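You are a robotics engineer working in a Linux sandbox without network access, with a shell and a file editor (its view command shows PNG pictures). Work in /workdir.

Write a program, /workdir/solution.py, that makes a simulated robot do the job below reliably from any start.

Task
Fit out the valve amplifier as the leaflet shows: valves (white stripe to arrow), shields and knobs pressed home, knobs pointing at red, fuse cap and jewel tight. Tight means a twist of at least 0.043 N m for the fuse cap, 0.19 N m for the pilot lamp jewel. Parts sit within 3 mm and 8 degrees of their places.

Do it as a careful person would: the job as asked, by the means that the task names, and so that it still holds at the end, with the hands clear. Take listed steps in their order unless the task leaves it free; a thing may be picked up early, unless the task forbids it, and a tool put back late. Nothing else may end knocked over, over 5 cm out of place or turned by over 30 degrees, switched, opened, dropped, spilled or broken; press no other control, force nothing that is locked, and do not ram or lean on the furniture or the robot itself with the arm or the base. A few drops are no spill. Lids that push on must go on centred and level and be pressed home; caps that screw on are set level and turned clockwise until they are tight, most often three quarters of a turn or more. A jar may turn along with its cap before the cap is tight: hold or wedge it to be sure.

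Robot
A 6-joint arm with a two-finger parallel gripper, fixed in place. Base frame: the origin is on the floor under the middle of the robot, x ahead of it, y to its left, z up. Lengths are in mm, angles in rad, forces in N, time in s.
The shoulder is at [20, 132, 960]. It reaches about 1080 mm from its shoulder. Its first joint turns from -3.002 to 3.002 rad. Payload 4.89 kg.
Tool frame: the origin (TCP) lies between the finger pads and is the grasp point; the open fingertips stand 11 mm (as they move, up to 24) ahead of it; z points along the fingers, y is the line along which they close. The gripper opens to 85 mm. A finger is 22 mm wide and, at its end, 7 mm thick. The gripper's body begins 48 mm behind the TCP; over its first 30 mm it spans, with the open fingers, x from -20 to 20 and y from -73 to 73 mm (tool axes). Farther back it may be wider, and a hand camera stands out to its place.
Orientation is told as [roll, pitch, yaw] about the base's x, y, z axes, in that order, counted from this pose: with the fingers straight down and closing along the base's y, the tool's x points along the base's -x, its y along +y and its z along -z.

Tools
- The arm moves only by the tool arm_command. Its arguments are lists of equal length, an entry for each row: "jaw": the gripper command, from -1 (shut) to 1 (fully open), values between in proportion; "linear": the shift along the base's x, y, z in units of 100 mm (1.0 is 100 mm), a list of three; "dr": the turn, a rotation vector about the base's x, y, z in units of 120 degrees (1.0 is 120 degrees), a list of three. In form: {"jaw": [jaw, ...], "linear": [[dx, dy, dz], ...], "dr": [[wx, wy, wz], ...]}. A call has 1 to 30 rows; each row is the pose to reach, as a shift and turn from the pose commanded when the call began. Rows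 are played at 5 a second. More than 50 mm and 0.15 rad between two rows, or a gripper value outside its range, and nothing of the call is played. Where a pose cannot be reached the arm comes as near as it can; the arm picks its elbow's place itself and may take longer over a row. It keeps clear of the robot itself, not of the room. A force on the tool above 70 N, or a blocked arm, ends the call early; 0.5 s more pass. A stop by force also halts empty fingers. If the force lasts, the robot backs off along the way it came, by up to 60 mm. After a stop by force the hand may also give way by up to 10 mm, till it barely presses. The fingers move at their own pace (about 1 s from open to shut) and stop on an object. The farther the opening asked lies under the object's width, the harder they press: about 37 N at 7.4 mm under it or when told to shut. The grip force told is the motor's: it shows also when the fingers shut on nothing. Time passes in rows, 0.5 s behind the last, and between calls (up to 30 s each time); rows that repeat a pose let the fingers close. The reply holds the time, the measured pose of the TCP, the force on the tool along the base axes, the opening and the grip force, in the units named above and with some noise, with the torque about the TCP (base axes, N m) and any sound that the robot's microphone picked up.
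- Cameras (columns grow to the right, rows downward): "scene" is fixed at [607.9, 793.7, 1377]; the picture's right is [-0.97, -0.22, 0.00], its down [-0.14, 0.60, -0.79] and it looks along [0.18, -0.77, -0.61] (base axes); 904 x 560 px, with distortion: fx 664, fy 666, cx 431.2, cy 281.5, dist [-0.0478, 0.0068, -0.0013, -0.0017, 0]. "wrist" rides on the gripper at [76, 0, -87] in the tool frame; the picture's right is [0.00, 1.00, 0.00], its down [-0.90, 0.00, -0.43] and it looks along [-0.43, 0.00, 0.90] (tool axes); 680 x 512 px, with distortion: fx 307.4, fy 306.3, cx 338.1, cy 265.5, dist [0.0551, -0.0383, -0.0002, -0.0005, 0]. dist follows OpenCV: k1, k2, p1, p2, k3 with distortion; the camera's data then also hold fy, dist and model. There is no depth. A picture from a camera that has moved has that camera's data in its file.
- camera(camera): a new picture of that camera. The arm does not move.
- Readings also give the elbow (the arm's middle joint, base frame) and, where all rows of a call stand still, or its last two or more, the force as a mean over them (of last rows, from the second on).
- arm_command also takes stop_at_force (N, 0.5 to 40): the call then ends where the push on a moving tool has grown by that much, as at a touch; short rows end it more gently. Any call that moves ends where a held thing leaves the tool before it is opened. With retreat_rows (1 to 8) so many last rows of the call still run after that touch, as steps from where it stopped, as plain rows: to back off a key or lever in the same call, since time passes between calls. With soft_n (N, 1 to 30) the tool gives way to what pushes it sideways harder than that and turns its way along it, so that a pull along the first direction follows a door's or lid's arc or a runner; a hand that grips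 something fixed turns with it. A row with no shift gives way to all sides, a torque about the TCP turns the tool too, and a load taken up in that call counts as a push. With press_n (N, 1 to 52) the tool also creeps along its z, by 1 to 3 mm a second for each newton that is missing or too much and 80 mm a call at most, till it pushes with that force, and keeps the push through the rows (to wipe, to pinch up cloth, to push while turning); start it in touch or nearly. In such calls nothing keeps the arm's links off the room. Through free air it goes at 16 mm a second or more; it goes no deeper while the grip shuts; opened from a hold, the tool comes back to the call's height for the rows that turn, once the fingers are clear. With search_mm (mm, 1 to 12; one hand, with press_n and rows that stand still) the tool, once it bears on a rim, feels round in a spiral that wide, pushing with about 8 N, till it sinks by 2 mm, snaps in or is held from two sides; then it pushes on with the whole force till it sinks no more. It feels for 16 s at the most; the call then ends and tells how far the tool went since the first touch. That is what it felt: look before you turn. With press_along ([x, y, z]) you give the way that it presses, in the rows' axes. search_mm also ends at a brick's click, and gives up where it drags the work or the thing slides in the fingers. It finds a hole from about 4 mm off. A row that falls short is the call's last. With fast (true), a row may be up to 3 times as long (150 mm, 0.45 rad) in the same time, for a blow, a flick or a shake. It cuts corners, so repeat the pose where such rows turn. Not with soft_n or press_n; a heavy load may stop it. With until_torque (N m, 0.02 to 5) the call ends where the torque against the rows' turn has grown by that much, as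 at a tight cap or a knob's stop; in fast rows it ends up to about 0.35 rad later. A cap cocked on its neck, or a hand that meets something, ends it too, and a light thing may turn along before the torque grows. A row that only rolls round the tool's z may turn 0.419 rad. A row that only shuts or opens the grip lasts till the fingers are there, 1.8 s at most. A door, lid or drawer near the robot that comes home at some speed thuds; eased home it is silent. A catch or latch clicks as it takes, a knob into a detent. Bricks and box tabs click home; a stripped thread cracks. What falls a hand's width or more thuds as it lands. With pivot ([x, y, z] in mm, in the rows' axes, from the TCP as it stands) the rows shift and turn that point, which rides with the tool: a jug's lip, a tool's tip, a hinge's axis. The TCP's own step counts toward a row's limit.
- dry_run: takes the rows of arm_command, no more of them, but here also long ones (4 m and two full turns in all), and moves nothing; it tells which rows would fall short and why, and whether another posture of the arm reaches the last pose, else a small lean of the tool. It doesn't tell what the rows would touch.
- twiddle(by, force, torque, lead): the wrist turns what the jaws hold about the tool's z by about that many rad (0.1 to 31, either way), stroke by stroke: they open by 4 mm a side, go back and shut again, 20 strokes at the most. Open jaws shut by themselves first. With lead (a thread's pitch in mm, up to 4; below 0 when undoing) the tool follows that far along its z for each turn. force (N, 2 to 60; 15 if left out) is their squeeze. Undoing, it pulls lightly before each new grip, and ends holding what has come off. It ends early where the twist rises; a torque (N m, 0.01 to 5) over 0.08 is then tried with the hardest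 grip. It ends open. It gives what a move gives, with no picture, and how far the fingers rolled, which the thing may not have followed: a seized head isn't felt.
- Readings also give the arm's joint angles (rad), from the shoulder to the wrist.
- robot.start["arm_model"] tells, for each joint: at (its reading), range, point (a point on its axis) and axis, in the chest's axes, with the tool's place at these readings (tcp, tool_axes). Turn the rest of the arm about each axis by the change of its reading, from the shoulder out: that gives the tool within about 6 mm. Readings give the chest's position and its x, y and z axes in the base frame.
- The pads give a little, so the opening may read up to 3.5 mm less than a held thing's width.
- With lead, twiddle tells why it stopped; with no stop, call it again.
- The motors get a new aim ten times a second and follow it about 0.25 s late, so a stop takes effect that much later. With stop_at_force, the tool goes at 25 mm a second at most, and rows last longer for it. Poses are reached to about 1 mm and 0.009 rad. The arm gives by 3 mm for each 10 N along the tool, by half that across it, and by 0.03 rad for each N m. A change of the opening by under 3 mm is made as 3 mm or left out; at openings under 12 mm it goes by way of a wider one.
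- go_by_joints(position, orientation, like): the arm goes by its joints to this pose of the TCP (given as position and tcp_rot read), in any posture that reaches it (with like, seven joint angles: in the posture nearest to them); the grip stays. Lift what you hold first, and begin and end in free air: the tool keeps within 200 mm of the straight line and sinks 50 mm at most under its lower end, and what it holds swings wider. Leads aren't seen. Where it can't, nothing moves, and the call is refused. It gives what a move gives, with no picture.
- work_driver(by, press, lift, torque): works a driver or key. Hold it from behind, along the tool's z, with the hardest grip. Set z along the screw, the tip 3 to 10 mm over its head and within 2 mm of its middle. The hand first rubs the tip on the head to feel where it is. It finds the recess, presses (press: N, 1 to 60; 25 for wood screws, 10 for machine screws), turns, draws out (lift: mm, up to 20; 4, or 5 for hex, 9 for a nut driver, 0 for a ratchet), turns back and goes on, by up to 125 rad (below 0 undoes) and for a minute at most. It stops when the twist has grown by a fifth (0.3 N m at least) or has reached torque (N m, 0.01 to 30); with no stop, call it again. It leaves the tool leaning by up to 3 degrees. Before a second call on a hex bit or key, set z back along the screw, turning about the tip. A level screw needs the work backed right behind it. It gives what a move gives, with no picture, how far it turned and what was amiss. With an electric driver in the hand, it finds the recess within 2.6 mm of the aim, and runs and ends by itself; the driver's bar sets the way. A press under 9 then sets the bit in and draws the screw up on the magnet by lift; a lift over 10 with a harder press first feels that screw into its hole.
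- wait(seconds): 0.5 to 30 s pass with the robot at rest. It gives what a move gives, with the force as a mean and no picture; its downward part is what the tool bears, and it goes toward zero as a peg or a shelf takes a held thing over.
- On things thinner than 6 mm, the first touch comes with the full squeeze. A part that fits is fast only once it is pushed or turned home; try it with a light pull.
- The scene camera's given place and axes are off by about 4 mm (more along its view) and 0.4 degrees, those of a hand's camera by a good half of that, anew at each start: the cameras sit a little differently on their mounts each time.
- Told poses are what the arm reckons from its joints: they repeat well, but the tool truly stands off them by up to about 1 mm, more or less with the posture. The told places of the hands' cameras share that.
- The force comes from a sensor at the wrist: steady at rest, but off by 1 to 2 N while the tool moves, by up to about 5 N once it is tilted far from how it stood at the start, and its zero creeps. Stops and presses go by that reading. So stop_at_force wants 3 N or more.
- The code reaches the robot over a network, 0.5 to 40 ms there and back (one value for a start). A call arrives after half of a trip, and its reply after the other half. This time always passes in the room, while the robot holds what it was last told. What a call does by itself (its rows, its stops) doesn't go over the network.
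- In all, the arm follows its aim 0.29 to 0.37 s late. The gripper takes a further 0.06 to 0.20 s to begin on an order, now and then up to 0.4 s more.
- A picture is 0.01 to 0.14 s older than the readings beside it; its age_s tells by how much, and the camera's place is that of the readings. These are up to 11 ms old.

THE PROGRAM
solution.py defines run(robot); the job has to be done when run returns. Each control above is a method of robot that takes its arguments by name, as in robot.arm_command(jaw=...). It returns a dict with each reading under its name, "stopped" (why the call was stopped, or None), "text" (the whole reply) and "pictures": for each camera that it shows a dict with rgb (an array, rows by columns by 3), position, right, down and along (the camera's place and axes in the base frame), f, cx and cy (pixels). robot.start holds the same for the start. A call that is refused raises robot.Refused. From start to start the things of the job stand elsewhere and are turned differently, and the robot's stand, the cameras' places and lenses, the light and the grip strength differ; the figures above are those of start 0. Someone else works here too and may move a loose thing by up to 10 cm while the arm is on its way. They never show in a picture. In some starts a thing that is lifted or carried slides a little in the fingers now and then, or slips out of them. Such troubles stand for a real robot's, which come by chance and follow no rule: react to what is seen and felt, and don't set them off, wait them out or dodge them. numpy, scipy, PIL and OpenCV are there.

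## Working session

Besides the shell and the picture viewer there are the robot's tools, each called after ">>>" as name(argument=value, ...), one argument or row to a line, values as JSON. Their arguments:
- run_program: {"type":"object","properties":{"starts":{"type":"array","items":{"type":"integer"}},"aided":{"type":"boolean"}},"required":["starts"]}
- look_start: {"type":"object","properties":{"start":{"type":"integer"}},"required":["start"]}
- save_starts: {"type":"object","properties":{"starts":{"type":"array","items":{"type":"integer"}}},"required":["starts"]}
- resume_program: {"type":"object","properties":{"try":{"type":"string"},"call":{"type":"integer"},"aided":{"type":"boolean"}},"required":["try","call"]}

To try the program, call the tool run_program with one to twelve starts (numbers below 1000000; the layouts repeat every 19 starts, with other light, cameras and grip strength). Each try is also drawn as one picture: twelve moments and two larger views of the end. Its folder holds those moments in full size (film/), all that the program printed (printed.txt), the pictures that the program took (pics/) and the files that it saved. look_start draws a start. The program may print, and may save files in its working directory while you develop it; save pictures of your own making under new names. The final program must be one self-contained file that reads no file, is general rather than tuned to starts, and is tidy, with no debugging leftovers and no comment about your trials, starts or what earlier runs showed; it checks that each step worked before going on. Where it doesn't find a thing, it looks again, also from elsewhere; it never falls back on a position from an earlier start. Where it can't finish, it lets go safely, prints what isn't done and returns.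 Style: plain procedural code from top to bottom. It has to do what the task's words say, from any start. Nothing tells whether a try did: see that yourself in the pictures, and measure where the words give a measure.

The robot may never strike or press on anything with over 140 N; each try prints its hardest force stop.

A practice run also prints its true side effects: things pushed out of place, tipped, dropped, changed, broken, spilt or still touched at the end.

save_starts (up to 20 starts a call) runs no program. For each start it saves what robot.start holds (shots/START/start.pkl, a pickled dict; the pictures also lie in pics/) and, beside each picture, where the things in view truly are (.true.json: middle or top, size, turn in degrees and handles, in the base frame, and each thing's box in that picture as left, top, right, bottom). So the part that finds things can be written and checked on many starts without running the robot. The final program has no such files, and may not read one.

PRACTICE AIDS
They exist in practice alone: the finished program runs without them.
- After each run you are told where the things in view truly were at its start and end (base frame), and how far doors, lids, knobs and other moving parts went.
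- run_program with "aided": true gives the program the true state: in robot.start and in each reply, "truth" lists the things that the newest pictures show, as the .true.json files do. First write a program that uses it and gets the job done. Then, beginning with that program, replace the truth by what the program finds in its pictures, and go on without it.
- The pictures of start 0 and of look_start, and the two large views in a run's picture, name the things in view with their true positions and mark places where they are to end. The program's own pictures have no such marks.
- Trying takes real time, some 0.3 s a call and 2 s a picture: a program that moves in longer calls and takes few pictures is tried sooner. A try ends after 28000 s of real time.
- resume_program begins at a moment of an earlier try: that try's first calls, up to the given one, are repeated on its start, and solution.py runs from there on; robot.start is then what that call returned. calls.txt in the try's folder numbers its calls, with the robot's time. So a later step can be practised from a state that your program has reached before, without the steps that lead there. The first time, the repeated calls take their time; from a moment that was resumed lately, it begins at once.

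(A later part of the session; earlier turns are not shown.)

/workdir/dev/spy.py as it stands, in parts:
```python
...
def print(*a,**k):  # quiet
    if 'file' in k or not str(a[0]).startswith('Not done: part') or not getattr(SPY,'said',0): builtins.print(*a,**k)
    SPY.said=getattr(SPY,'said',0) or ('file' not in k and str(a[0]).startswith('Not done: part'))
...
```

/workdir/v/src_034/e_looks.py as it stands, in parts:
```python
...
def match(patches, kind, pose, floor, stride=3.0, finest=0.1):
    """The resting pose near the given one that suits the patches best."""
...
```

```bash
cd /workdir && cat dev/spy.py dev/truthlib.py; sed -n 285,325p runs/030_start119/log.txt | cut -c1-230; echo; grep -h "inhand" runs/03[0-3]*/log.txt | grep -E "rectifier" | cut -c1-100
```

```text
# ======== dev logging only
import pickle, time, inspect, traceback
np.set_printoptions(suppress=True,precision=1,linewidth=250)
LOG=open('log.txt','w'); SPY=Record(n=0,step=-1,since=0,truth=[],off=np.zeros(3),notes=[])
def log(*a): print(*a,file=LOG,flush=True)
def note(*a): log('NOTE',*a); SPY.notes.append(' '.join(map(str,a)))
def who(k=2): return '<'.join([f.function for f in inspect.stack(0)[2:8] if f.function not in ('wrapper','<listcomp>')][:k])
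def brief(t): return f"{t['name']} {t['centre']} y{t['yaw']} t{t.get('tilt')}"
def versus(kind,P):
    c=placed(P,(0,2.7*(kind=='knob'),(KINDS[kind].outline[-1][0]-PINS*(kind in VALVES))/2)) if kind in KINDS else P[:3,3]-(0,0,9)
    T=[t for t in SPY.truth if TRUE_KIND.get(t['name'],t['name'])==kind]
    if not T: return None
    t=min(T,key=lambda t:length(c-t['centre']))
    return np.r_[t['centre']+SPY.off-c,np.degrees(wrapped(np.radians(t['yaw'])-heading(P[:,0])))*(kind in KEYED and P[2,2]>.99),t.get('tilt',0)-np.degrees(np.arccos(min(P[2,2],1)))]
def take_picture(job, camera="wrist"):
    r=job.robot.camera(camera=camera); tag='watch' if 'watch' in who(2) else {'look_from':'survey','still_there':'close','fit':'held','look_at':'at'}.get(who(1),camera)
    pic=dict(r['pictures'][camera]); pic['tool']=measured(job); pic['truth']=r.get('truth'); pic['opening']=job.reply['opening']
    pic['held']=(job.held.kind,job.held.grasp) if job.held else None; pic['mount']=job.mount; pic['known']=known_things(job); pic['fitted']=list(job.fitted); pic['bench']=job.bench; pic['wall']=job.wall
    pic['rgb']=cv2.imencode('.png',pic['rgb'])[1]
    pickle.dump(pic,open(f's{SPY.n:03d}{tag}.pkl','wb')); log('PIC',SPY.n,tag); SPY.n+=1
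    SPY.truth=(SPY.truth if tag in ('survey','watch') else [])+(r.get('truth') or [])
    if job.held:
        e=versus(job.held.kind,measured(job)@inverse(job.held.grasp)); log('INHAND',e)
        if e is not None and (length(e[:3])>3 or abs(e[3])>4 or abs(e[4])>3): note('inhand',job.held.kind,e,job.reply['t'])
    return view_of(job,r['pictures'][camera],camera)
_play=play
def play(job,poses,widths=None,**o):
    ok=_play(job,poses,widths,**o); r=job.reply
    skip=('t:','position','tcp_rot','force:','torque:','opening','gripper_force','joint','elbow','chest','mean force','stops so far','hardest press')
    e=difference(poses[-1],measured(job)); txt=' | '.join(l[:110] for l in r['text'].split('\n') if not l.startswith(skip))
    log(r["t"],who(),len(poses),{k:v for k,v in o.items() if k!='press_along'} or '',r['position'],'e',np.round(e[:3],1).tolist(),round(float(length(e[3:])),3),'F',r['force'],'Tz',r['torque'][2],'op',r['opening'],txt)
    if (not ok and not o) or any(w in txt for w in ('thud','crack','left the tool')): note(r['t'],who(),txt[:120])
    if len(job.fitted)!=SPY.step: SPY.step,SPY.since=len(job.fitted),r['t']
    if r['t']-SPY.since>1300: raise RuntimeError('stuck')
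    return ok
def spy(name,show):
    f=globals()[name]
    def wrapper(*a,**k):
        t0=time.process_time()
        if name in ('survey','watch_deck'): SPY.truth=[]
        if name=='carry_out': log('=====',*a[1:])
        r=f(*a,**k); log('>>',name,'%.1fs'%(time.process_time()-t0),show(r,*a)); return r
    globals()[name]=wrapper
def tell(th): return f"{th.kind} {th.pose[:3,3]} t{np.degrees(np.arccos(min(th.pose[2,2],1))):.0f} err {versus(th.kind,th.pose)}"
def show_survey(r,job):
    T=[t for t in SPY.truth if t['name']=='amplifier chassis']
    if T: SPY.off=job.chassis[:3,3]-true_pose(T[-1])[:3,3]
    miss=[k for k in PIECES if missing(job,k)]
    if job.surveys or miss: note('survey',*miss)
    for th in job.blocks+job.loose:
        e=versus(th.kind,th.pose)
        if e is not None and (length(e[:3])>5 or abs(e[4])>6): note('misplaced',tell(th))
    return f"{r} {job.chassis[:3,3]} off {SPY.off} mount {job.mount*[1,1,1,1e3,1e3,1e3]} clutter {len(job.clutter)}"+''.join(f"\n    {tell(th)} {getattr(th,'trust',0):.2f}" for th in job.blocks+job.loose)
spy('survey',show_survey)
spy('locate_chassis',lambda r,*a:r)
spy('look_closely',lambda r,job,p:(r or note('gone',p.kind,versus(p.kind,p.pose),job.reply['t']),tell(p)))
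spy('find_stripe',lambda r,job,p:(r or note('nostripe',job.reply['t']),tell(p)))
spy('pull_needed',lambda r,job:r and note('pull',r))
spy('set_aside',lambda r,job,p:note('aside'+'?'*job.in_doubt))
spy('fit',lambda r,job,p,plan:(r or note('FAIL',p.kind[:6],int(job.reply['t'])),'cost %.1f tilt %.0f'%(plan.cost,np.degrees(np.arccos(-plan.grasp[2,2])))))
spy('carry_out',lambda r,*a:r)
_run=run
def run(robot):
    try: _run(robot)
    except Exception: traceback.print_exc(file=LOG); print(traceback.format_exc()[-160:])
    print('; '.join(SPY.notes)[:450],'| cpu %.0f'%time.process_time())
spy('still_there',lambda r,job,p:(r or note('notthere',p.kind,versus(p.kind,p.pose),job.reply['t']),))
spy('fallen_on_deck',lambda r,job,V,k,s:(r and note('deck',versus(r.kind,r.pose),'%.2f'%(r.evidence/r.area)),r and tell(r)))
spy('relocate',lambda r,job,p,pl:(r,len(pl),r or p.floor<DECK or note('NOGRASP')))
spy('watch_deck',lambda r,job:'')
spy('coax',lambda r,job,p:note('coax',p[0].frees,p[0].by[:2,3]))

import builtins
def print(*a,**k):  # quiet
    if 'file' in k or not str(a[0]).startswith('Not done: part') or not getattr(SPY,'said',0): builtins.print(*a,**k)
    SPY.said=getattr(SPY,'said',0) or ('file' not in k and str(a[0]).startswith('Not done: part'))
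spy('check_aim',lambda r,job:versus(job.held.kind,measured(job)@inverse(job.held.grasp)))
TRUE_KIND={'mains fuse':'fuse','preamp valve':'preamp valve','power valve':'power valve','rectifier valve':'rectifier valve','valve shield':'shield','fuse cap':'fuse cap','pilot lamp jewel':'jewel','pointer knob':'knob'}
def true_pose(t):
    k=TRUE_KIND.get(t['name']); c=np.array(t['centre'],float); yaw=np.radians(t.get('yaw',0))
    if t['name']=='amplifier chassis': return shift(c[0],c[1],DECK)@turn(0,0,yaw)
    if t['name']=='valve block': return shift(c[0],c[1],BLOCK_TOP)@turn(0,0,yaw)
    if t['name']=='fuse block': return shift(c[0],c[1],BENCH+16)@turn(0,0,yaw)
    if k is None: return None
    top=KINDS[k].outline[-1][0]; mid=(top-PINS*(k in VALVES))/2
    return shift(*c)@turn(0,0,yaw)@turn(np.radians(t.get('tilt',0))*(t.get('tilt',0)>8),0,0)@shift(0,-2.7*(k=='knob'),-mid)
def true_world(job,T):
    job.loose=[]; job.block=job.fuse_block=None; job.clutter=np.zeros((0,3))
    for t in T:
        P=true_pose(t)
        if t['name']=='amplifier chassis': job.chassis=P
        elif t['name']=='valve block': job.block=P
        elif t['name']=='fuse block': job.fuse_block=P
        elif P is not None: job.loose.append(Record(kind=TRUE_KIND[t['name']],pose=P))
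    job.loose=[p for p in job.loose if not any(k==p.kind and length(placed(job.chassis,pl)-p.pose[:3,3])<8 for k,pl in job.fitted)]
    if job.block is None:
        V=sorted([p.pose[:3,3] for p in job.loose if p.kind in VALVES and abs(p.pose[2,3]-760)<2 and p.pose[2,2]>.99 and p.kind=='power valve'],key=lambda v:v[1])
        if V: job.block=shift(V[0][0],V[0][1]+60,BLOCK_TOP)@turn(0,0,-np.pi/2)
===== rectifier valve (135, 0, 4)
542.5 travel<look_from 47  [862.8, -89.4, 975.3] e [0.5, -0.2, 0.3] 0.007 F [0.1, 0.8, 0.2] Tz 0.01 op 85.3 
PIC 62 watch
548.4 travel<look_from 22  [846.1, -36.3, 985.2] e [0.6, -0.4, 0.2] 0.005 F [-0.2, 0.7, -0.4] Tz 0.0 op 85.3 
PIC 63 watch
551.3 travel<look_from 11  [814.5, -233.8, 985.0] e [0.3, -0.4, 0.0] 0.005 F [0.2, 1.8, -0.3] Tz -0.01 op 85.3 
PIC 64 watch
557.1 travel<look_from 22  [846.7, -187.8, 974.9] e [-0.0, 0.1, -0.1] 0.009 F [0.7, 1.5, 0.5] Tz 0.02 op 85.3 
PIC 65 watch
>> watch_deck 0.3s 
564.1 travel<look_at 24  [740.2, -33.7, 891.3] e [0.4, -0.0, -0.1] 0.004 F [0.2, 1.5, 0.5] Tz 0.0 op 75.1 
PIC 66 at
>> look_closely 0.2s (True, 'rectifier valve [663.5 -29.9 760. ] t0 err [ 0.   0.2 -0.2  0.5  0. ]')
566.8 travel<look_at 9  [637.6, -16.5, 880.2] e [0.7, -0.4, 0.2] 0.006 F [0.6, 1.1, -0.1] Tz -0.01 op 75.1 
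PIC 67 at
>> find_stripe 0.2s (True, 'rectifier valve [663.5 -29.9 760. ] t0 err [ 0.   0.2 -0.2  1.8  0. ]')
570.3 travel<take 10  [663.7, -30.6, 881.0] e [0.2, -0.7, 0.4] 0.005 F [-0.2, 1.4, -0.5] Tz 0.0 op 52.5 
PIC 68 close
>> still_there 0.1s (True,)
571.4 move<take 2  [663.9, -30.6, 876.1] e [0.4, -0.7, 0.5] 0.005 F [1.0, 0.9, -0.2] Tz 0.0 op 52.5 
574.7 take<fit 8 {'stop_at_force': 8} [663.8, -30.0, 815.6] e [0.3, -0.1, -0.0] 0.005 F [0.6, 1.3, 0.4] Tz 0.01 op 52.5 
576.6 set_fingers<take 1  [663.8, -30.0, 815.7] e [0.3, -0.1, 0.1] 0.004 F [0.5, 1.4, 0.8] Tz 0.0 op 38.0 
578.1 move<take 4  [663.5, -29.9, 837.7] e [0.0, 0.0, 0.1] 0.005 F [0.3, 1.1, -0.8] Tz -0.01 op 38.0 
586.4 travel<carry 34  [865.8, -4.0, 893.6] e [0.8, -0.5, -0.0] 0.004 F [0.3, 1.1, -0.7] Tz -0.01 op 37.7 
PIC 69 held
INHAND [1.7 1.3 0.8 1.6 4.8]
NOTE inhand rectifier valve [1.7 1.3 0.8 1.6 4.8] 586.4
>> locate_chassis 0.1s 4
587.6 move<feel_into 2  [865.3, -3.2, 891.3] e [0.3, 0.2, -0.3] 0.003 F [0.3, 1.1, -0.2] Tz 0.0 op 37.7 
590.0 feel_into<fit 12 {'stop_at_force': 5} [866.0, -3.7, 867.9] e [1.0, -0.3, 14.3] 0.003 F [0.4, 1.1, 0.8] Tz 0.0 op 37.7 stopped in row 9: the force on the tool changed by as much as was asked; the commanded pose now lies on th
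592.3 press<feel_into 8 {'press_n': 7} [865.9, -3.7, 867.9] e [-0.1, 0.0, 0.0] 0.001 F [-0.1, 0.0, 7.2] Tz 0.0 op 37.7 
594.0 press<feel_into 5 {'press_n': 7} [865.9, -4.0, 867.8] e [0.1, -0.1, -0.1] 0.005 F [0.6, 2.2, 5.4] Tz 0.01 op 37.7 
599.8 press<feel_into 6 {'press_n': 10, 'search_mm': 4} [866.6, -7.0, 860.4] e [0.7, -3.0, -7.4] 0.022 F [1.0, 1.4, 0.8] Tz 0.01 op 37.7 the tool went since the first touch: [0.9, -2.7, -7.5] | stopped in row 6: it sank and bears 
601.3 press<feel_into 4 {'press_n': 1} [866.7, -6.9, 860.4] e [-0.0, 0.0, 0.0] 0.0 F [0.8, 1.0, 2.1] Tz 0.02 op 37.7 
604.8 press<press_home 14 {'press_n': 27} [867.7, -5.8, 854.8] e [0.9, 1.1, -5.6] 0.009 F [-4.7, 3.9, 26.7] Tz 0.0 op 37.7 heard: snap
606.6 press<press_home 6 {'press_n': 1} [867.4, -5.7, 854.9] e [0.6, -0.4, 0.1] 0.004 F [3.7, 0.8, -1.1] Tz 0.02 op 37.7 
607.9 set_fingers<let_go 1  [866.0, -5.6, 853.8] e [-1.4, 0.1, -1.1] 0.011 F [0.5, 0.9, 0.0] Tz 0.02 op 46.8 
609.6 let_go<fit 5  [866.1, -5.8, 917.3] e [0.5, -1.1, 0.5] 0.0 F [1.2, 0.8, -0.8] Tz -0.02 op 46.8 
>> fit 0.5s (True, 'cost 0.8 tilt 0')
>> carry_out 1.8s True
===== fuse (135, -60, -1)

NOTE inhand rectifier valve [1.7 1.3 0.8 1.6 4.8] 586.4
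NOTE inhand rectifier valve [3.1 0.6 0.3 2.  0. ] 675.6
NOTE inhand rectifier valve [ 3.2  0.9  0.4  1.  -0. ] 691.8
NOTE inhand rectifier valve [ 2.1 -2.3 -0.8  3.4 -0.2] 869.5
NOTE inhand rectifier valve [ 1.7 -1.7  0.4  4.9  2.3] 889.3
NOTE inhand rectifier valve [-0.2 -0.6  1.1 -0.1  4.8] 546.5
NOTE inhand rectifier valve [-0.1 -0.1  1.9 -0.   6.5] 563.5
```

```bash
cd /workdir && cat src/d_pictures.py src/e_looks.py
```

```text
# ---------------------------------------------------------------- pictures

def view_of(job, shot, camera):
    """A picture without its distortion, with the hand and the blank border marked as hidden.

    The wrist camera is placed by the hand's own reading, so that what it sees agrees with where the hand goes.
    """
    lens = np.array([[shot["f"], 0, shot["cx"]], [0, shot.get("fy", shot["f"]), shot["cy"]], [0, 0, 1]])
    distortion = np.array(shot.get("dist", np.zeros(5)), float)
    rgb = np.ascontiguousarray(shot["rgb"], np.uint8)
    view = Record(rgb=cv2.undistort(rgb, lens, distortion).astype(np.float32), lens=lens, told=np.eye(4), tints=None, change=None)
    position = placed(measured(job), WRIST_CAMERA) if camera == "wrist" else shot["position"]
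    view.told[:3] = np.transpose([shot["right"], shot["down"], shot["along"], position])
    set_mount(view, job.mount if camera == "wrist" else np.zeros(6))
    hidden = np.uint8(cv2.undistort(np.full(rgb.shape[:2], 255, np.uint8), lens, distortion) < 250)
    if camera == "wrist":
        middles, halves, _ = hand_boxes(job.reply["opening"])
        for middle, half in zip(middles[:6], halves):
            for side in (1, -1):
                corners = (middle + half * lattice((-1, 1), (-1, 1), (-1, 1))) * (1, side, 1)
                paint(hidden, pixels(view, placed(measured(job), corners)), 1)
    view.hidden = cv2.dilate(hidden, np.ones((5, 5), np.uint8)) > 0
    return view


def take_picture(job, camera="wrist"):
    return view_of(job, job.robot.camera(camera=camera)["pictures"][camera], camera)


def set_mount(view, mount):
    """Places the camera: mount is how far it sits from its told pose, in its own axes."""
    view.pose = view.told @ shift(*mount[:3]) @ turn(*mount[3:])
    view.matrix = view.lens @ inverse(view.pose)[:3]


def pixels(view, points):
    seen = points @ view.matrix[:, :3].T + view.matrix[:, 3]
    return seen[..., :2] / np.maximum(seen[..., 2:], 10)


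def paint(image, corners, value):
    cv2.fillConvexPoly(image, cv2.convexHull(np.int32(np.clip(corners, -8000, 8000) * 16)), value, shift=4)


def sampled(view, image, points):
    """The image's values at a grid of points in the room, and whether each is in sight."""
    spots = np.float32(np.clip(pixels(view, points), -9, 9999))
    ahead = (points - view.pose[:3, 3]) @ view.pose[:3, 2] > 10
    in_sight = cv2.remap(np.uint8(~view.hidden), spots, None, cv2.INTER_NEAREST) > 0
    return cv2.remap(image, spots, None, cv2.INTER_LINEAR), in_sight & ahead


def sheet(half_x, half_y, step):
    """A level grid of points round the origin, x along its rows."""
    xs, ys = np.meshgrid(np.arange(-half_x, half_x + step / 2, step), np.arange(-half_y, half_y + step / 2, step))
    return np.dstack([xs, ys, np.zeros_like(xs)])


# ---------------------------------------------------------------- finding the chassis

SOCKETS = [place[0] for kind, place in STEPS if kind in VALVES]
SHAFTS = [place[0] for kind, place in STEPS if kind == "knob"]
# Patches of the deck that are easy to match: middle and half size.
LANDMARKS = ([((x, 0, 4), (10.5, 10.5)) for x in SOCKETS] + [((x, -29, 0), (10, 10)) for x in SOCKETS]
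             + [((x + side, -58, 0), (7, 16)) for x in SHAFTS for side in (-19, 19)])


def deck_shade(points):
    """How bright the deck is in red light at these points of the chassis frame."""
    x, y = points[..., 0], points[..., 1]
    shade = np.where((np.abs(x) < 180) & (np.abs(y) < 95), 0.6, 0.25)
    shade[(np.abs(x) < 176) & (np.abs(y + 63.5) < 27.5)] = 0.15
    shade[((np.abs(x - 115) < 43) | (np.abs(x + 20) < 34)) & (np.abs(y - 68) < 22)] = 0.15
    for socket in SOCKETS:
        spot = x - socket + 1j * y
        pin = 8.75 * np.exp(1j * (np.floor(np.angle(spot) * 4 / np.pi) + 0.5) * np.pi / 4)
        shade[np.abs(spot) < 14.3] = 0.85
        shade[(np.abs(spot) < 4) | (np.abs(spot - pin) < 1.4) | (np.abs(spot + 4.3j) < 1.3)] = 0.15
        shade[(y > -33.4) & (y < -21.4 - 2 * np.abs(x - socket))] = 0.15
    for shaft in SHAFTS:
        spot = y + 60 + 1j * (x - shaft)
        tick = spot * np.exp(-1j * np.clip(np.round(np.angle(spot) * 6 / np.pi), -4, 4) * np.pi / 6)
        shade[(np.abs(tick.real - 18.75) < 2.25) & (np.abs(tick.imag) < 0.6)] = 0.85
    return np.float32(shade)


def spot_chassis(view):
    """The pose on the mat at which the chassis best matches a picture, or None."""
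    step = 5.0
    grid = sheet(700, 1000, step) + (600, 0, DECK)
    red, in_sight = sampled(view, cv2.GaussianBlur(view.rgb[..., 0], (0, 0), 1), grid)
    mat = sampled(view, likeness(tints(view), MAT), grid)[0] * in_sight
    bare, bench, best = np.argwhere(cv2.blur(mat, (5, 5)) > 0.8), np.zeros(mat.shape, np.uint8), (0.2, None)
    if not len(bare):
        return None
    paint(bench, bare[:, ::-1], 1)
    for yaw in np.radians(np.arange(0, 360, 3)):
        local = placed(turn(0, 0, -yaw), sheet(210, 210, step))
        deck = (np.abs(local[..., :2]) < (180, 95)).all(-1)
        shade = cv2.GaussianBlur(deck_shade(local), (0, 0), 0.7)
        pattern = deck * (shade - shade[deck].mean()) / shade[deck].std()
        alike, level, power, covered = (
            cv2.filter2D(np.float32(image), -1, np.float32(weights / deck.sum()))
            for image, weights in ((red, pattern), (red, deck), (red ** 2, deck), (bench * (in_sight - mat), deck)))
        _, score, _, (column, row) = cv2.minMaxLoc(alike / np.sqrt(np.abs(power - level ** 2) + 50) * covered ** 2)
        if score > best[0]:
            best = (score, shift(*grid[row, column]) @ turn(0, 0, yaw))
    return best[1]


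def sight_landmarks(view, chassis, reach):
    """The landmarks found within reach mm of where they should be, each as its chassis point and its pixel."""
    found, step = [], 0.5
    for middle, (half_x, half_y) in LANDMARKS:
        patch, in_sight = sampled(view, view.rgb, placed(chassis, sheet(half_x + reach, half_y + reach, step) + middle))
        if in_sight.mean() < 0.5:
            continue
        blur = length(placed(chassis, middle) - view.pose[:3, 3]) / view.lens[0, 0] * 0.7
        fine = cv2.GaussianBlur(deck_shade(sheet(half_x, half_y, step / 3) + middle), (0, 0), 3 * blur / step)
        scores = cv2.matchTemplate(patch[..., 0].copy(), fine[::3, ::3].copy(), cv2.TM_CCOEFF_NORMED)
        _, score, _, peak = cv2.minMaxLoc(cv2.resize(scores, None, fx=5, fy=5, interpolation=cv2.INTER_LANCZOS4))
        offset = (np.array(peak) - 2) / 5 * step - reach
        if score > (0.93 if middle[1] == -29 else 0.75) and np.abs(offset).max() < reach - step:
            found.append((middle, pixels(view, placed(chassis, np.r_[offset, 0] + middle))))
    return found


def locate_chassis(job, views, reaches, calibrate=False):
    """Refines the chassis pose, and if asked the wrist camera's mount, from the landmarks. Tells how many agree."""
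    agreeing = 0
    for reach in reaches:
        sightings = [(view, sight_landmarks(view, job.chassis, reach)) for view in views]
        sightings = [(view, *map(np.array, zip(*found))) for view, found in sightings if found]
        if not sightings:
            return 0
        leeway = np.r_[reach / 3, reach / 3, reach / 1000, np.repeat((2.5, 0.005), 3) * calibrate]

        def errors(guess):
            change = guess * leeway
            chassis = job.chassis @ shift(*change[:2], 0) @ turn(0, 0, change[2])
            for view in views:
                set_mount(view, job.mount + change[3:])
            misses = [pixels(view, placed(chassis, points)) - spots for view, points, spots in sightings]
            return np.r_[np.vstack(misses).ravel(), guess]

        best = least_squares(errors, np.zeros(9), loss="soft_l1" if reach > 6 else "cauchy").x
        agreeing = int((length(errors(best)[:-9].reshape(-1, 2)) < 2.5).sum())
        change = best * leeway
        job.chassis, job.mount = job.chassis @ shift(*change[:2], 0) @ turn(0, 0, change[2]), job.mount + change[3:]
    return agreeing


# ---------------------------------------------------------------- what the things look like

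# Ranges of log brightness, redness and yellowness, each counted from that of the bench's green mat.
MATERIALS = {
    "mat": ((-0.7, 0.35), (-0.10, 0.07), (-0.06, 0.08)),
    "black": ((-3.0, -0.25), (0.10, 0.42), (-0.22, 0.11)),
    "sooty": ((-3.0, -0.8), (-0.02, 0.32), (-0.22, 0.02)),
    "charcoal": ((-3.0, 0.0), (0.15, 0.38), (-0.22, -0.04)),
    "hollow": ((-3.0, -0.5), (-0.15, 0.25), (-0.15, 0.08)),
    "steel": ((-1.2, 0.9), (0.13, 0.33), (-0.25, 0.02)),
    "metal": ((0.1, 1.2), (0.17, 0.35), (-0.22, -0.04)),
    "paint": ((-0.6, 0.8), (0.13, 0.25), (-0.21, -0.12)),
    "cream": ((-0.15, 1.1), (0.21, 0.33), (-0.08, 0.10)),
    "red": ((-1.4, 0.2), (0.66, 2.50), (-0.20, 0.18)),
    "brown": ((-1.0, -0.05), (0.45, 0.68), (-0.03, 0.35)),
    "wood": ((-0.2, 0.8), (0.36, 0.50), (0.05, 0.20)),
    "shaded wood": ((-1.1, -0.1), (0.33, 0.62), (0.05, 0.38)),
    "mirror": ((-3.0, 3.0), (-3.0, 3.0), (-3.0, 3.0)),
}
MATERIAL_NUMBER = {name: number for number, name in enumerate(MATERIALS)}
MATERIAL_RANGES = np.float32(list(MATERIALS.values()))
MAT, MIRROR = MATERIAL_NUMBER["mat"], MATERIAL_NUMBER["mirror"]


def turned(*outline):
    return np.vstack([ring(radius, height, 20) for height, radius in outline])


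def valve_pieces(material, top, radius):
    return [(material, turned((0, 15.75), (18, 15.75))), ("steel", turned((-10, 8.5), (0, 9))),
            ("steel", turned((26, 10.5))), ("steel", turned((19, 7.5), (top - 14, 7.5))),
            ("steel", turned((top - 14, radius - 0.5), (top - 7.5, radius - 1), (top - 2.5, radius - 5), (top, 2)))]


# Each thing as convex pieces: material and corners. The first piece is the one that is searched for.
PIECES = {
    "preamp valve": valve_pieces("red", 54.5, 14),
    "power valve": valve_pieces("black", 72.5, 14.75),
    "rectifier valve": valve_pieces("brown", 88, 13.5),
    "shield": [("metal", turned((62, 19.3), (66, 17.8))), ("hollow", turned((66.1, 8.7))), ("mirror", turned((0, 20), (60, 20)))],
    "fuse": [("metal", turned((0, 3.15), (32, 3.15)))],
    "jewel": [("red", turned((9.5, 8.7), (12.5, 7.9), (15.3, 5.4), (17, 1))), ("mirror", turned((0, 10), (9.5, 10)))],
    "fuse cap": [("charcoal", turned((16, 9.3))), ("sooty", turned((0, 9.5), (15, 9.5)))],
    "knob": [("cream", turned((0, 11.2), (3, 11.2))), ("cream", turned((3, 7.5), (16, 7))),
             ("cream", np.vstack([lattice((-4.2, 4.2), (-12, 7), (3, 15.5)), lattice((-0.6, 0.6), 17, (3, 15.5))])),
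             ("steel", lattice((-0.7, 0.7), (1, 16), 16))],
    "valve block": [("wood", lattice((-150, 150), (-26, 26), 0)), ("shaded wood", lattice((-150, 150), (-26, 26), (-20, 0)))]
                   + [("shaded wood", turned((0.5, 11)) + (x, 0, 0)) for x in BLOCK_HOLES],
    "fuse block": [("wood", lattice((-22, 22), (-18, 18), 0)), ("shaded wood", lattice((-22, 22), (-18, 18), (-16, 0)))],
    "chassis": [("steel", lattice((-180, 180), (-95, 95), (-55, 0))), ("paint", lattice((-180, 180), (-95, 95), 0)),
                ("charcoal", lattice((-176, 176), (-91, -36), 0)),
                ("charcoal", np.vstack([lattice((72, 158), (57, 79), (0, 67)), lattice((82, 148), (44, 92), (8, 57))])),
                ("charcoal", np.vstack([lattice((-54, 14), (57, 79), (0, 53)), lattice((-45, 5), (44, 92), (7, 45))])),
                ("metal", turned((0, 16), (51, 16)) + (-110, 68, 0))]
               + [("mirror", turned((0, 19), (8, 19)) + (x, 0, 0)) for x in SOCKETS]
               + [("mirror", turned((0, 11), (13, 6)) + (x, -60, 0)) for x in SHAFTS + [65]],
}
# The rectifier's glass bulge shows only from straight above.
BULGE = ("steel", turned((50, 19.3)))
# The parts that look different when they lie, and the tilt at which each part lies.
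LYING_PIECES = {
    "shield": [("steel", turned((0, 20), (60, 20), (66, 17.8))), ("mat", turned((66.1, 17.8))), ("steel", turned((66.2, 8.7)))],
    "fuse": [("steel", turned((0, 3.15), (32, 3.15)))],
    "jewel": [("red", turned((9.5, 8.7), (12.5, 7.9), (15.3, 5.4), (17, 1))), ("steel", turned((0, 10), (9.5, 10))),
              ("red", turned((-0.1, 6)))],
    "fuse cap": [("black", turned((0, 9.5), (16, 9.5)))],
}
LYING_TILT = {"preamp valve": 1.62, "power valve": 1.59, "rectifier valve": 1.5, "shield": 1.57, "fuse": 1.57,
              "jewel": 2.16, "fuse cap": 1.57, "knob": 1.92}


def pieces_of(kind, pose):
    if kind == "shield" and pose[2, 2] < -0.999:
        return [("steel", turned((0, 19.3))), ("hollow", turned((-0.1, 5))), ("mirror", turned((1, 20), (66, 20)))]
    return PIECES[kind] if stands(pose) else LYING_PIECES.get(kind, PIECES[kind])


def corners_of(kind):
    return np.vstack([corners for _, corners in PIECES[kind]])


def middle_of(part):
    return placed(part.pose, corners_of(part.kind).mean(0))


def in_painting_order(view, kind, pose):
    """The thing's pieces as material and pixels, those that lie behind first. On the deck a shield mirrors only grey."""
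    eye, pieces = placed(inverse(pose), view.pose[:3, 3]), pieces_of(kind, pose)
    if kind == "rectifier valve" and length(eye[:2]) < 0.2 * eye[2]:
        pieces = pieces + [BULGE]
    if kind == "shield" and view.change is not None:
        pieces = LYING_PIECES[kind][:1]
    pieces = sorted(pieces, key=lambda piece: -abs(eye[2] - piece[1][:, 2].mean()))
    return [(material, pixels(view, placed(pose, corners))) for material, corners in pieces]


def tints(view):
    """Each pixel's brightness, redness and yellowness, counted from the mat's."""
    if view.tints is None:
        red, green, blue = np.moveaxis(np.log(cv2.GaussianBlur(view.rgb, (0, 0), 0.8) + 10), -1, 0)
        view.tints = np.dstack([green, red - green, green - blue])
        mat = (red - green < -0.14) & (green - blue > 0.03) & ~view.hidden
        view.tints -= np.median(view.tints[mat], axis=0) if mat.sum() > 2000 else np.float32((4.65, -0.24, 0.18))
    return view.tints


def likeness(tint, material):
    """From 0 to 1, how well the tints suit the material, given by its number, or one for each pixel."""
    ranges = MATERIAL_RANGES[material]
    excess = (tint - np.clip(tint, ranges[..., 0], ranges[..., 1])) / np.float32((0.2, 0.05, 0.04))
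    return np.exp(-0.5 * np.einsum("...i,...i", excess, excess))


def known_things(job, but=None):
    """Kind and pose of everything that has been found."""
    return ([("chassis", job.chassis)] + [(thing.kind, thing.pose) for thing in job.blocks + job.loose if thing is not but]
            + [(kind, job.chassis @ shift(*place)) for kind, place in job.fitted])


def backdrop(view, things, point=None):
    """The material expected at each pixel, and where known things hide what is at the point."""
    eye = view.pose[:3, 3]
    expected, hidden = np.zeros(view.hidden.shape, np.uint8), np.uint8(view.hidden)
    for kind, pose in sorted(things, key=lambda thing: (thing[0] in KINDS, -length(thing[1][:3, 3] - eye))):
        for material, corners in in_painting_order(view, kind, pose):
            paint(expected, corners, MATERIAL_NUMBER[material])
        if point is not None:
            local_eye, local_point = placed(inverse(pose), [eye, point])
            for _, corners in PIECES[kind]:
                nearest = np.clip(local_point, corners.min(0), corners.max(0))
                if (local_eye - nearest) @ (local_point - nearest) < 0:
                    paint(hidden, pixels(view, placed(pose, corners)), 1)
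    return expected, hidden > 0


# ---------------------------------------------------------------- matching a thing to pictures

def cut_outs(views, things, kind, pose, margin):
    """From each view, the patch round a thing, with how much better than the backdrop each of its materials suits."""
    corners = placed(pose, corners_of(kind))
    middle, patches = corners.mean(0), []
    materials = sorted({piece[0] for piece in PIECES[kind] + LYING_PIECES.get(kind, [])} - {"mirror"})
    for view in views:
        spots = pixels(view, corners)
        border = margin * view.lens[0, 0] / max((middle - view.pose[:3, 3]) @ view.pose[:3, 2], 10) + 4
        left, top = np.int32(np.clip(spots.min(0) - border, 0, view.hidden.shape[::-1]))
        right, bottom = np.int32(np.clip(spots.max(0) + border, 0, view.hidden.shape[::-1]))
        if min(right - left, bottom - top) < 1.5 * border:
            continue
        window = np.s_[top:bottom, left:right]
        expected, hidden = (image[window] for image in backdrop(view, things, middle))
        if view.change is not None:
            shown, behind = ~hidden, 1 - view.change[window]
        else:
            shown = ~hidden & (expected != MIRROR) & ((expected == MAT) | (kind in KINDS))
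            behind = likeness(tints(view)[window], expected)
        suits = np.array([behind] + [likeness(tints(view)[window], MATERIAL_NUMBER[name]) for name in materials])
        gains = np.array([cv2.GaussianBlur((np.maximum(suit, 0.35) - behind) * shown, (0, 0), 0.8) for suit in suits])
        patches.append(Record(view=view, corner=(left, top), shown=shown, expected=expected, suits=suits, gains=gains,
                              materials=["mirror"] + materials))
    return patches


def drawn(patch, kind, pose):
    """The thing in the patch: 0 beside it, else 1 plus the place of the material in the patch's list."""
    image = np.zeros(patch.shown.shape, np.uint8)
    for material, corners in in_painting_order(patch.view, kind, pose):
        paint(image, corners - patch.corner, 1 + patch.materials.index(material))
    return image


def evidence(patches, kind, pose):
    """How many more pixels are accounted for with the thing at this pose than without it."""
    total = 0.0
    for patch in patches:
        image = drawn(patch, kind, pose)
        total += sum(patch.gains[k][image == k + 1].sum() for k in range(1, len(patch.gains)))
    return total


def agreement(patches, kind, pose):
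    """From 0 to 1 each, how well the pictures show the thing's main colour, its body, and the backdrop all round it."""
    sums = np.zeros((3, 2))
    for patch in patches:
        image = drawn(patch, kind, pose)
        near = cv2.dilate(image, np.ones((5, 5), np.uint8)) > 0
        far = cv2.dilate(image, np.ones((11, 11), np.uint8)) > (0 if stands(pose) else 1)
        rim = patch.suits[0][far & ~near & patch.shown]
        sums[2] += rim.sum(), rim.size
        for k, material in list(enumerate(patch.materials))[1:]:
            area = (image == k + 1) & patch.shown
            telling = 1 - likeness(MATERIAL_RANGES[MATERIAL_NUMBER[material]].mean(-1), patch.expected[area])
            sums[1] += patch.gains[k][area] @ telling, telling.sum()
            if material == pieces_of(kind, pose)[0][0]:
                sums[0] += patch.suits[k][area].sum(), area.sum()
    return np.maximum(sums[:, 0], 0) / (sums[:, 1] + 25)


def best_pose(score, start, steps, finest):
    """Climbs to the nudge of the start pose that scores best; steps are the first strides along the six ways."""
    strides = [stride for stride in np.diag(np.array(steps, float)) if stride.any()]
    nudge, best, scale = np.zeros(6), score(start), 1.0
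    for _ in range(80):
        before = best
        for stride in strides:
            for sense in (scale, -scale):
                trial = score(nudged(start, nudge + sense * stride))
                if trial > best:
                    nudge, best = nudge + sense * stride, trial
                    break
        scale /= 1 if best > before else 2
        if scale < finest:
            break
    return nudged(start, nudge)


def floor_under(job, points):
    """The height of what a thing would rest on at these points."""
    floor = np.full(points.shape[:-1], BENCH)
    for kind, pose in known_things(job)[:1 + len(job.blocks)]:
        inside = (np.abs(placed(inverse(pose), points)) < PIECES[kind][0][1].max(0))[..., :2].all(-1)
        floor = np.where(inside, pose[2, 3], floor)
    return floor


def resting(kind, pose, floor):
    """The pose let down till the thing rests on the floor, or in the hole of a block if it stands upright there."""
    corners = np.vstack([corners_of(kind)] + [ring(4, -PINS, 12)] * (kind in VALVES))
    in_hole = stands(pose) and BENCH < floor < DECK
    sunk = in_hole * (PINS if kind in VALVES else 12 if kind == "fuse" else 0)
    return raised(pose, floor - sunk - (corners @ pose[2, :3]).min() - pose[2, 3])


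def leans(kind, pose):
    return kind not in SMALL and abs(pose[2, 2]) < 0.999 and abs(tilt_of(pose) - LYING_TILT[kind]) > 0.003


def match(patches, kind, pose, floor, stride=3.0, finest=0.1):
    """The resting pose near the given one that suits the patches best."""
    spin = {"knob": 0.2, "fuse block": 0.1, "valve block": 0.03}.get(kind, 0) if stands(pose) else 0.12
    tip, middle = 0.12 * leans(kind, pose), shift(*corners_of(kind).mean(0))

    def settled(centred):
        return resting(kind, centred @ inverse(middle), floor)

    return settled(best_pose(lambda trial: evidence(patches, kind, settled(trial)), pose @ middle,
                             (stride, stride, 0, tip, tip, spin), finest))


def stances(kind, fallen):
    """The ways in which a thing of this kind may rest: lists of turns that differ only in heading."""
    headings = [turn(0, 0, yaw) for yaw in np.radians(np.arange(0, 360, 20))]
    ways = [headings[:9], headings[9:]] if kind == "knob" else [headings[:1] if kind in KINDS else headings[:9]]
    tilts = [LYING_TILT[kind]] + [1.0, 0.55] * (kind not in SMALL) + [3.1] * (kind == "knob") if fallen else []
    on_its_head = [[turn(0, np.pi, 0)]] * (fallen and kind == "shield")
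    return ways + on_its_head + [[way @ turn(0, tilt, 0) @ turn(0, 0, side) for way in headings]
                                 for tilt in tilts for side in (0, np.pi)[:len(ways)]]
```

```bash
cd /workdir && cat > dev/t71.py <<'EOF'
import re,glob,numpy as np
np.set_printoptions(suppress=True,precision=1,linewidth=200)
import sys
for f in sorted(sum([glob.glob(f'runs/{p}*/log.txt') for p in sys.argv[1:]],[])):
    kind=None; rec=None
    for l in open(f):
        if l.startswith('====='): kind=l[6:].split('(')[0].strip()
        if l.startswith('INHAND'):
            rec=dict(e=l[7:].strip(),pos=[],txt='')
        elif rec is not None:
            m=re.match(r'([\d.]+) (\S+) \d+ (\{.*?\})? ?\[(.*?)\] e \[(.*?)\]',l)
            if m:
                p=np.array(eval(m[4])); e=np.array(eval(m[5]))
                if m[2].startswith('feel_into<fit') and 'goal' not in rec: rec['goal']=p-e
                if 'feel_into' in m[2]: rec['in']=p; rec['txt']+='s' if 'search' in l else '.'
                if 'press_home' in m[2]: rec['home']=p
            if l.startswith('>> fit') or 'put_down' in l:
                if 'goal' in rec and ('valve' in kind or kind=='shield'):
                    d=(rec['in']-rec['goal'])[:2]; h=(rec.get('home',rec['in'])-rec['goal'])
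                    print(f.split('/')[1],kind[:6],rec['e'].ljust(28),'in',d,'%.1f'%np.hypot(*d),'home',h,rec['txt'],l[:25].strip() if 'True' not in l else '')
                rec=None
EOF
python3 dev/t71.py 032 033
```

```text
032_start119 shield [ 1.7 -0.2  0.6  0.  -0.2]   in [0.4 0.4] 0.6 home [  0.5  -0.9 -13.4] .. 
032_start119 shield [ 1.3 -0.4  0.4 -0.  -0.3]   in [0.6 0.1] 0.6 home [ -1.2  -0.6 -16.3] .. 
032_start120 shield [ 0.2 -1.  -1.1 -0.  -0.1]   in [-0.5  0.4] 0.6 home [-0.6  1.   1.6] .. 
032_start120 shield [ 0.8  0.1  0.9  0.  -0.2]   in [-0.1 -0.1] 0.1 home [-1.1  0.2  0.4] .. 
032_start121 shield [ 1.3  1.4  0.1  0.  -0.4]   in [ 0.  -0.6] 0.6 home [ 0.3 -1.4 -1.5] .. 
032_start121 shield [-0.1  1.1 -0.5  0.  -0.2]   in [ 0.4 -0.6] 0.7 home [-0.5 -1.4  1.3] .. 
032_start126 shield [-0.8 -0.2 -0.7 -0.  -0.3]   in [0.  0.1] 0.1 home [ 1.3 -0.1 -5.4] .. 
032_start126 shield [ 0.1 -0.3 -0.  -0.  -0.2]   in [-0.2  0.1] 0.2 home [-1.   0.3  0.9] .. 
032_start128 shield [ 0.4  1.9  0.1 -0.  -0.1]   in [-0.3 -0.7] 0.8 home [ 0.2 -1.2 -2.5] .. 
032_start128 shield [ 1.1  0.4 -0.5 -0.  -0.3]   in [ 0.  -0.2] 0.2 home [-1.   0.1 -3.9] .. 
032_start33 shield [ 1.   1.9 -0.1 -0.  -0.1]   in [-0.3 -0.6] 0.7 home [ 1.3 -1.5 -9.1] .. 
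032_start33 shield [ 1.3  0.  -0.3 -0.  -0.1]   in [0.2 0.1] 0.2 home [-1.1  0.6 -8.4] .. 
032_start38 shield [ 2.2  1.   0.7 -0.  -0.2]   in [0.2 0.6] 0.6 home [  1.  -2. -18.] .. 
032_start38 shield [ 0.3  3.1 -0.3 -0.  -0.2]   in [0. 0.] 0.0 home [ 0.3 -1.7 -2.5] .. 
032_start43 shield [-1.1 -0.6  0.6  0.   0.8]   in [0.7 0.4] 0.8 home [ 1.8  0.3 -3.3] .. 
032_start43 shield [-0.  -0.6 -0.5 -0.  -0.1]   in [ 0.2 -0.4] 0.4 home [ 0.5 -1.1 -6.8] .. 
032_start45 shield [-0.5 -0.9  0.1  0.  -0.2]   in [0.1 0.8] 0.8 home [ 1.2  0.2 -6.3] .. 
032_start45 shield [ 0.6  0.9 -0.7  0.  -0.2]   in [-0.1 -0.2] 0.2 home [-0.8 -1.1 -0.5] .. 
032_start57 shield [ 1.3  0.9  0.3 -0.  -0.6]   in [ 1.2 -0.1] 1.2 home [ 1.2 -1.4 -7.6] .. 
032_start57 shield [-0.1  2.  -0.6 -0.  -0.2]   in [ 0.1 -0.2] 0.2 home [ 0.7 -1.7 -1.7] .. 
032_start76 shield [ 0.4 -0.7 -0.7 -0.  -0.2]   in [0.5 0.4] 0.6 home [ 1.   0.7 -6.9] .. 
032_start76 shield [ 0.1 -2.1 -0.6 -0.  -0.3]   in [ 0.5 -0.1] 0.5 home [ 0.   1.5 -2.9] .. 
032_start78 shield [ 0.6 -1.3  0.3  0.  -0.1]   in [-0.6  0.6] 0.8 home [-0.7  0.6  0.6] .. 
032_start78 shield [ 1.2  0.8  0.3 -0.  -0.2]   in [-0.4 -0.3] 0.5 home [-1.  -0.8 -2.2] .. 
033_start103 preamp [-0.9 -0.1  0.9 -2.2  0. ]   in [ 0.3 -0.4] 0.5 home [ 0.2 -0.2  1.6] .. 
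033_start103 preamp [-0.8  0.6  0.2 -0.3 -0.1]   in [ 0.9 -0.6] 1.1 home [ 0.7 -0.7  1.9] .. 
033_start103 shield [ 0.3 -0.1 -0.5 -0.  -0.3]   in [-0.9  0.7] 1.1 home [-1.1  1.3  1.3] .. 
033_start103 shield [ 0.1  0.6 -0.1  0.  -0.1]   in [-0.3  0. ] 0.3 home [-0.7 -0.4  1.3] .. 
033_start103 power  [-0.9  0.2 -0.3  0.7 -0.2]   in [0.5 0.1] 0.5 home [ 0.3 -0.3  2. ] .. 
033_start103 power  [-0.3  0.4  0.9 -2.1 -0.3]   in [-0.7 -0.3] 0.8 home [-0.5 -0.2  1.1] .. 
033_start103 rectif [-1.2  0.1  0.2  0.1 -0.5]   in [-0.5 -0.6] 0.8 home [ 0.  -0.9  1.8] .. 
033_start105 preamp [ 0.4 -0.8  0.9 -0.2 -0.1]   in [-0.6  1.1] 1.3 home [-0.4  1.6  1.8] ....s. 
033_start105 preamp [ 0.7 -1.  -0.2  0.   0.8]   in [-1.6  0.4] 1.6 home [-1.4  0.6  2.6] ....s. 
033_start105 shield [ 0.7 -0.3 -0.  -0.  -0.3]   in [-0.2  0.1] 0.2 home [-0.1  0.5  1.6] .. 
033_start105 shield [ 0.2 -0.6 -0.4 -0.  -0.4]   in [0.4 0.1] 0.4 home [-0.1  0.3  0.9] .. 
033_start105 power  [ 0.4 -0.7 -0.8  1.9 -0.2]   in [-1.  -0.5] 1.1 home [-0.6 -0.3  2.7] ....s. 
033_start105 power  [ 0.4 -1.1  0.6  0.7 -0.3]   in [-1.6  0.3] 1.6 home [-0.9  0.4  1.7] ....s. 
033_start105 rectif [-1.7 -0.1 -0.  -2.5 -0.3]   in [ 0.4 -0.2] 0.4 home [1.  0.2 1.5] .. 
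033_start106 preamp [-0.8 -1.2 -0.4  0.6 -0.1]   in [-2.   0.9] 2.2 home [-1.4  1.   2.5] ....s. 
033_start106 preamp [ 0.3  0.8  0.1 -1.8 -0.3]   in [-1.8 -1.5] 2.3 home [-1.1 -1.3  2.2] ....s. 
033_start106 shield [-0.1  0.3 -0.5 -0.  -0.2]   in [ 0.2 -0.4] 0.4 home [-0.2 -0.1  1. ] .. 
033_start106 shield [ 0.  -1.4 -0.2  0.  -0.7]   in [0.2 0.2] 0.3 home [ 0.3  0.8 -2.3] .. 
033_start106 power  [ 0.6 -0.5 -0.5 -0.1 -0.4]   in [0.  0.3] 0.3 home [-0.3  0.3  1.9] .. 
033_start106 power  [ 0.9 -0.9  0.4  3.3 -0. ]   in [-1.9  1.6] 2.5 home [-1.   1.3  1.9] ....s. 
033_start106 rectif [ 0.5  0.5  0.7 -0.5 -0.3]   in [-145.2 -327.6] 358.3 home [-1.  -0.1 12.7] .... 898.0 feel_into<put_down
033_start106 rectif [ 0.9 -0.2  0.9 -3.9 -0.2]   in [-0.1 -0.3] 0.3 home [ 0.1 -0.4  1. ] .. 
033_start119 preamp [ 0.2 -0.   0.1 -1.3 -0.2]   in [-0.7  0.4] 0.8 home [0.2 0.6 2.2] ....s. 
033_start119 preamp [ 1.1 -0.5 -0.3 -0.4 -0.3]   in [-1.9  1.5] 2.4 home [-1.4  1.5  2. ] ....s. 
033_start119 shield [ 1.3  0.  -1.   0.  -0.5]   in [-0.3  0.3] 0.4 home [-0.9  0.3  1.9] .. 
033_start119 shield [ 0.5  0.3 -0.2 -0.  -0.3]   in [0.4 0.3] 0.5 home [ 0.  -0.2 -5.5] .. 
033_start119 power  [ 0.5  0.4  0.4  0.7 -0.2]   in [-0.1  0.3] 0.3 home [0.1 0.5 2.3] .. 
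033_start119 power  [ 1.2 -0.1 -1.7 -0.4  0.5]   in [-0.4  2. ] 2.0 home [0.1 1.  3.3] ....s. 
033_start119 rectif [ 0.5  0.3 -0.1  0.6 -0.1]   in [-201.8  -26.5] 203.5 home [-2.8 -7.5  6.8] ....s... 615.3 feel_into<put_down
033_start119 rectif [-0.3 -0.9  0.3 -1.7  0.8]   in [-2.2 -1.4] 2.6 home [-0.6 -0.4  1.7] ....s. 
033_start121 preamp [ 0.8  1.6  0.3 -0.4 -0.2]   in [-0.1  0.2] 0.2 home [0.1 0.2 1.9] .. 
033_start121 preamp [1.2 0.3 0.4 0.8 0. ]        in [-1.1 -0.7] 1.3 home [-0.3 -0.2  1.9] ....s. 
033_start121 shield [ 0.2  0.8 -1.1  0.  -0.1]   in [ 0.2 -0.3] 0.4 home [  1.5  -0.9 -10.2] .. 
033_start121 shield [ 0.7 -0.6 -0.   0.  -0.2]   in [-0.6  0.1] 0.6 home [-0.7  0.5  0.5] .. 
033_start121 power  [ 1.6 -0.4 -0.1  1.9 -0.4]   in [0.5 0.2] 0.5 home [0.2 0.6 2.4] .. 
033_start121 power  [ 0.4  0.1  0.3  1.  -0.3]   in [ 0.8 -0.3] 0.9 home [ 0.9 -0.6  2.3] .. 
033_start121 rectif [ 0.   0.2  0.1  1.9 -0.3]   in [ 0.2 -0.2] 0.3 home [ 0.7 -0.3  1.6] .. 
033_start33 preamp [ 0.9  1.  -0.2 -1.8 -0.2]   in [-0.8 -0.4] 0.9 home [-0.2 -0.2  2. ] ....s. 
033_start33 preamp [ 0.4 -0.1  0.6 -0.2 -0.2]   in [-1.4  1. ] 1.7 home [-0.5  0.5  1.8] ....s. 
033_start33 shield [-0.6  0.9 -0.  -0.  -0.2]   in [ 0.  -0.4] 0.4 home [ 0.9 -0.4 -8.7] .. 
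033_start33 shield [ 0.2 -0.5 -0.3 -0.  -0.2]   in [-0.3  0.8] 0.9 home [-0.4  1.  -2. ] .. 
033_start33 power  [ 0.5  0.6  0.7 -0.6 -0.2]   in [-0.2  0.2] 0.3 home [0.2 0.1 1.8] .. 
033_start33 power  [ 0.8  0.4 -0.4 -4.6 -0.2]   in [-0.5 -0.7] 0.9 home [ 0.1 -0.2  2.6] ....s. 
033_start33 rectif [ 0.7  0.2  0.1 -1.5 -0.2]   in [ 0.1 -0.2] 0.2 home [ 0.3 -0.1  1.5] .. 
033_start45 preamp [ 0.7  1.5  0.8  0.5 -0.3]   in [-0.8 -1.5] 1.7 home [-0.6 -1.2  2.1] ....s. 
033_start45 preamp [ 1.3 -0.2 -0.1 -0.4  0.8]   in [-1.4 -0. ] 1.4 home [-0.4 -0.1  2.5] ....s. 
033_start45 shield [ 0.9  0.4  0.5  0.  -0.1]   in [0. 0.] 0.0 home [ 0.9 -0.2 -5.8] .. 
033_start45 shield [-0.1 -0.3 -2.8  0.  -0.1]   in [0.2 0. ] 0.2 home [-0.1 -0.1  2.1] .. 
033_start45 power  [ 1.2 -1.1  0.3  1.3 -0.1]   in [0.1 0.4] 0.4 home [-0.1  0.3  1.5] .. 
033_start45 power  [ 1.7 -0.2 -0.7  1.5 -0.1]   in [-1.9  0. ] 1.9 home [-1.6 -0.1  2.8] ....s. 
033_start45 rectif [ 1.3 -0.3 -0.4  1.7  0.8]   in [ 0.2 -0.1] 0.2 home [0.5 0.  2.3] .. 
033_start76 preamp [ 1.1  0.4  0.5 -1.2 -0.1]   in [-146.1  243. ] 283.5 home [-0.3  0.3 12.8] .... 140.7 feel_into<put_down
033_start76 preamp [ 1.   0.3  0.3 -0.5 -0.2]   in [0.6 0. ] 0.6 home [0.7 0.  1.8] .. 
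033_start76 preamp [ 0.4  0.5 -0.8 -0.6 -0.2]   in [0.6 0.2] 0.6 home [0.7 0.1 2.5] .. 
033_start76 shield [ 0.2 -0.3  0.1 -0.  -0.2]   in [0.2 0.2] 0.3 home [ 1.1 -0.6 -9.2] .. 
033_start76 shield [ 0.8  0.2 -0.4 -0.  -0.2]   in [-0.2  0. ] 0.2 home [-0.6  0.7 -3.1] .. 
033_start76 power  [ 1.4  1.  -0.3 -0.5 -0.2]   in [-1.6 -0.5] 1.7 home [-0.8 -0.4  2.1] ....s. 
033_start76 power  [ 0.7 -0.3  0.7 -3.3 -0.3]   in [0.4 0.7] 0.8 home [0.6 0.3 1.7] .. 
033_start76 rectif [ 1.6  1.4  0.4  0.3 -0.2]   in [-3.4 -2.4] 4.2 home [-1.3 -1.3  1.8] ....s. 
```

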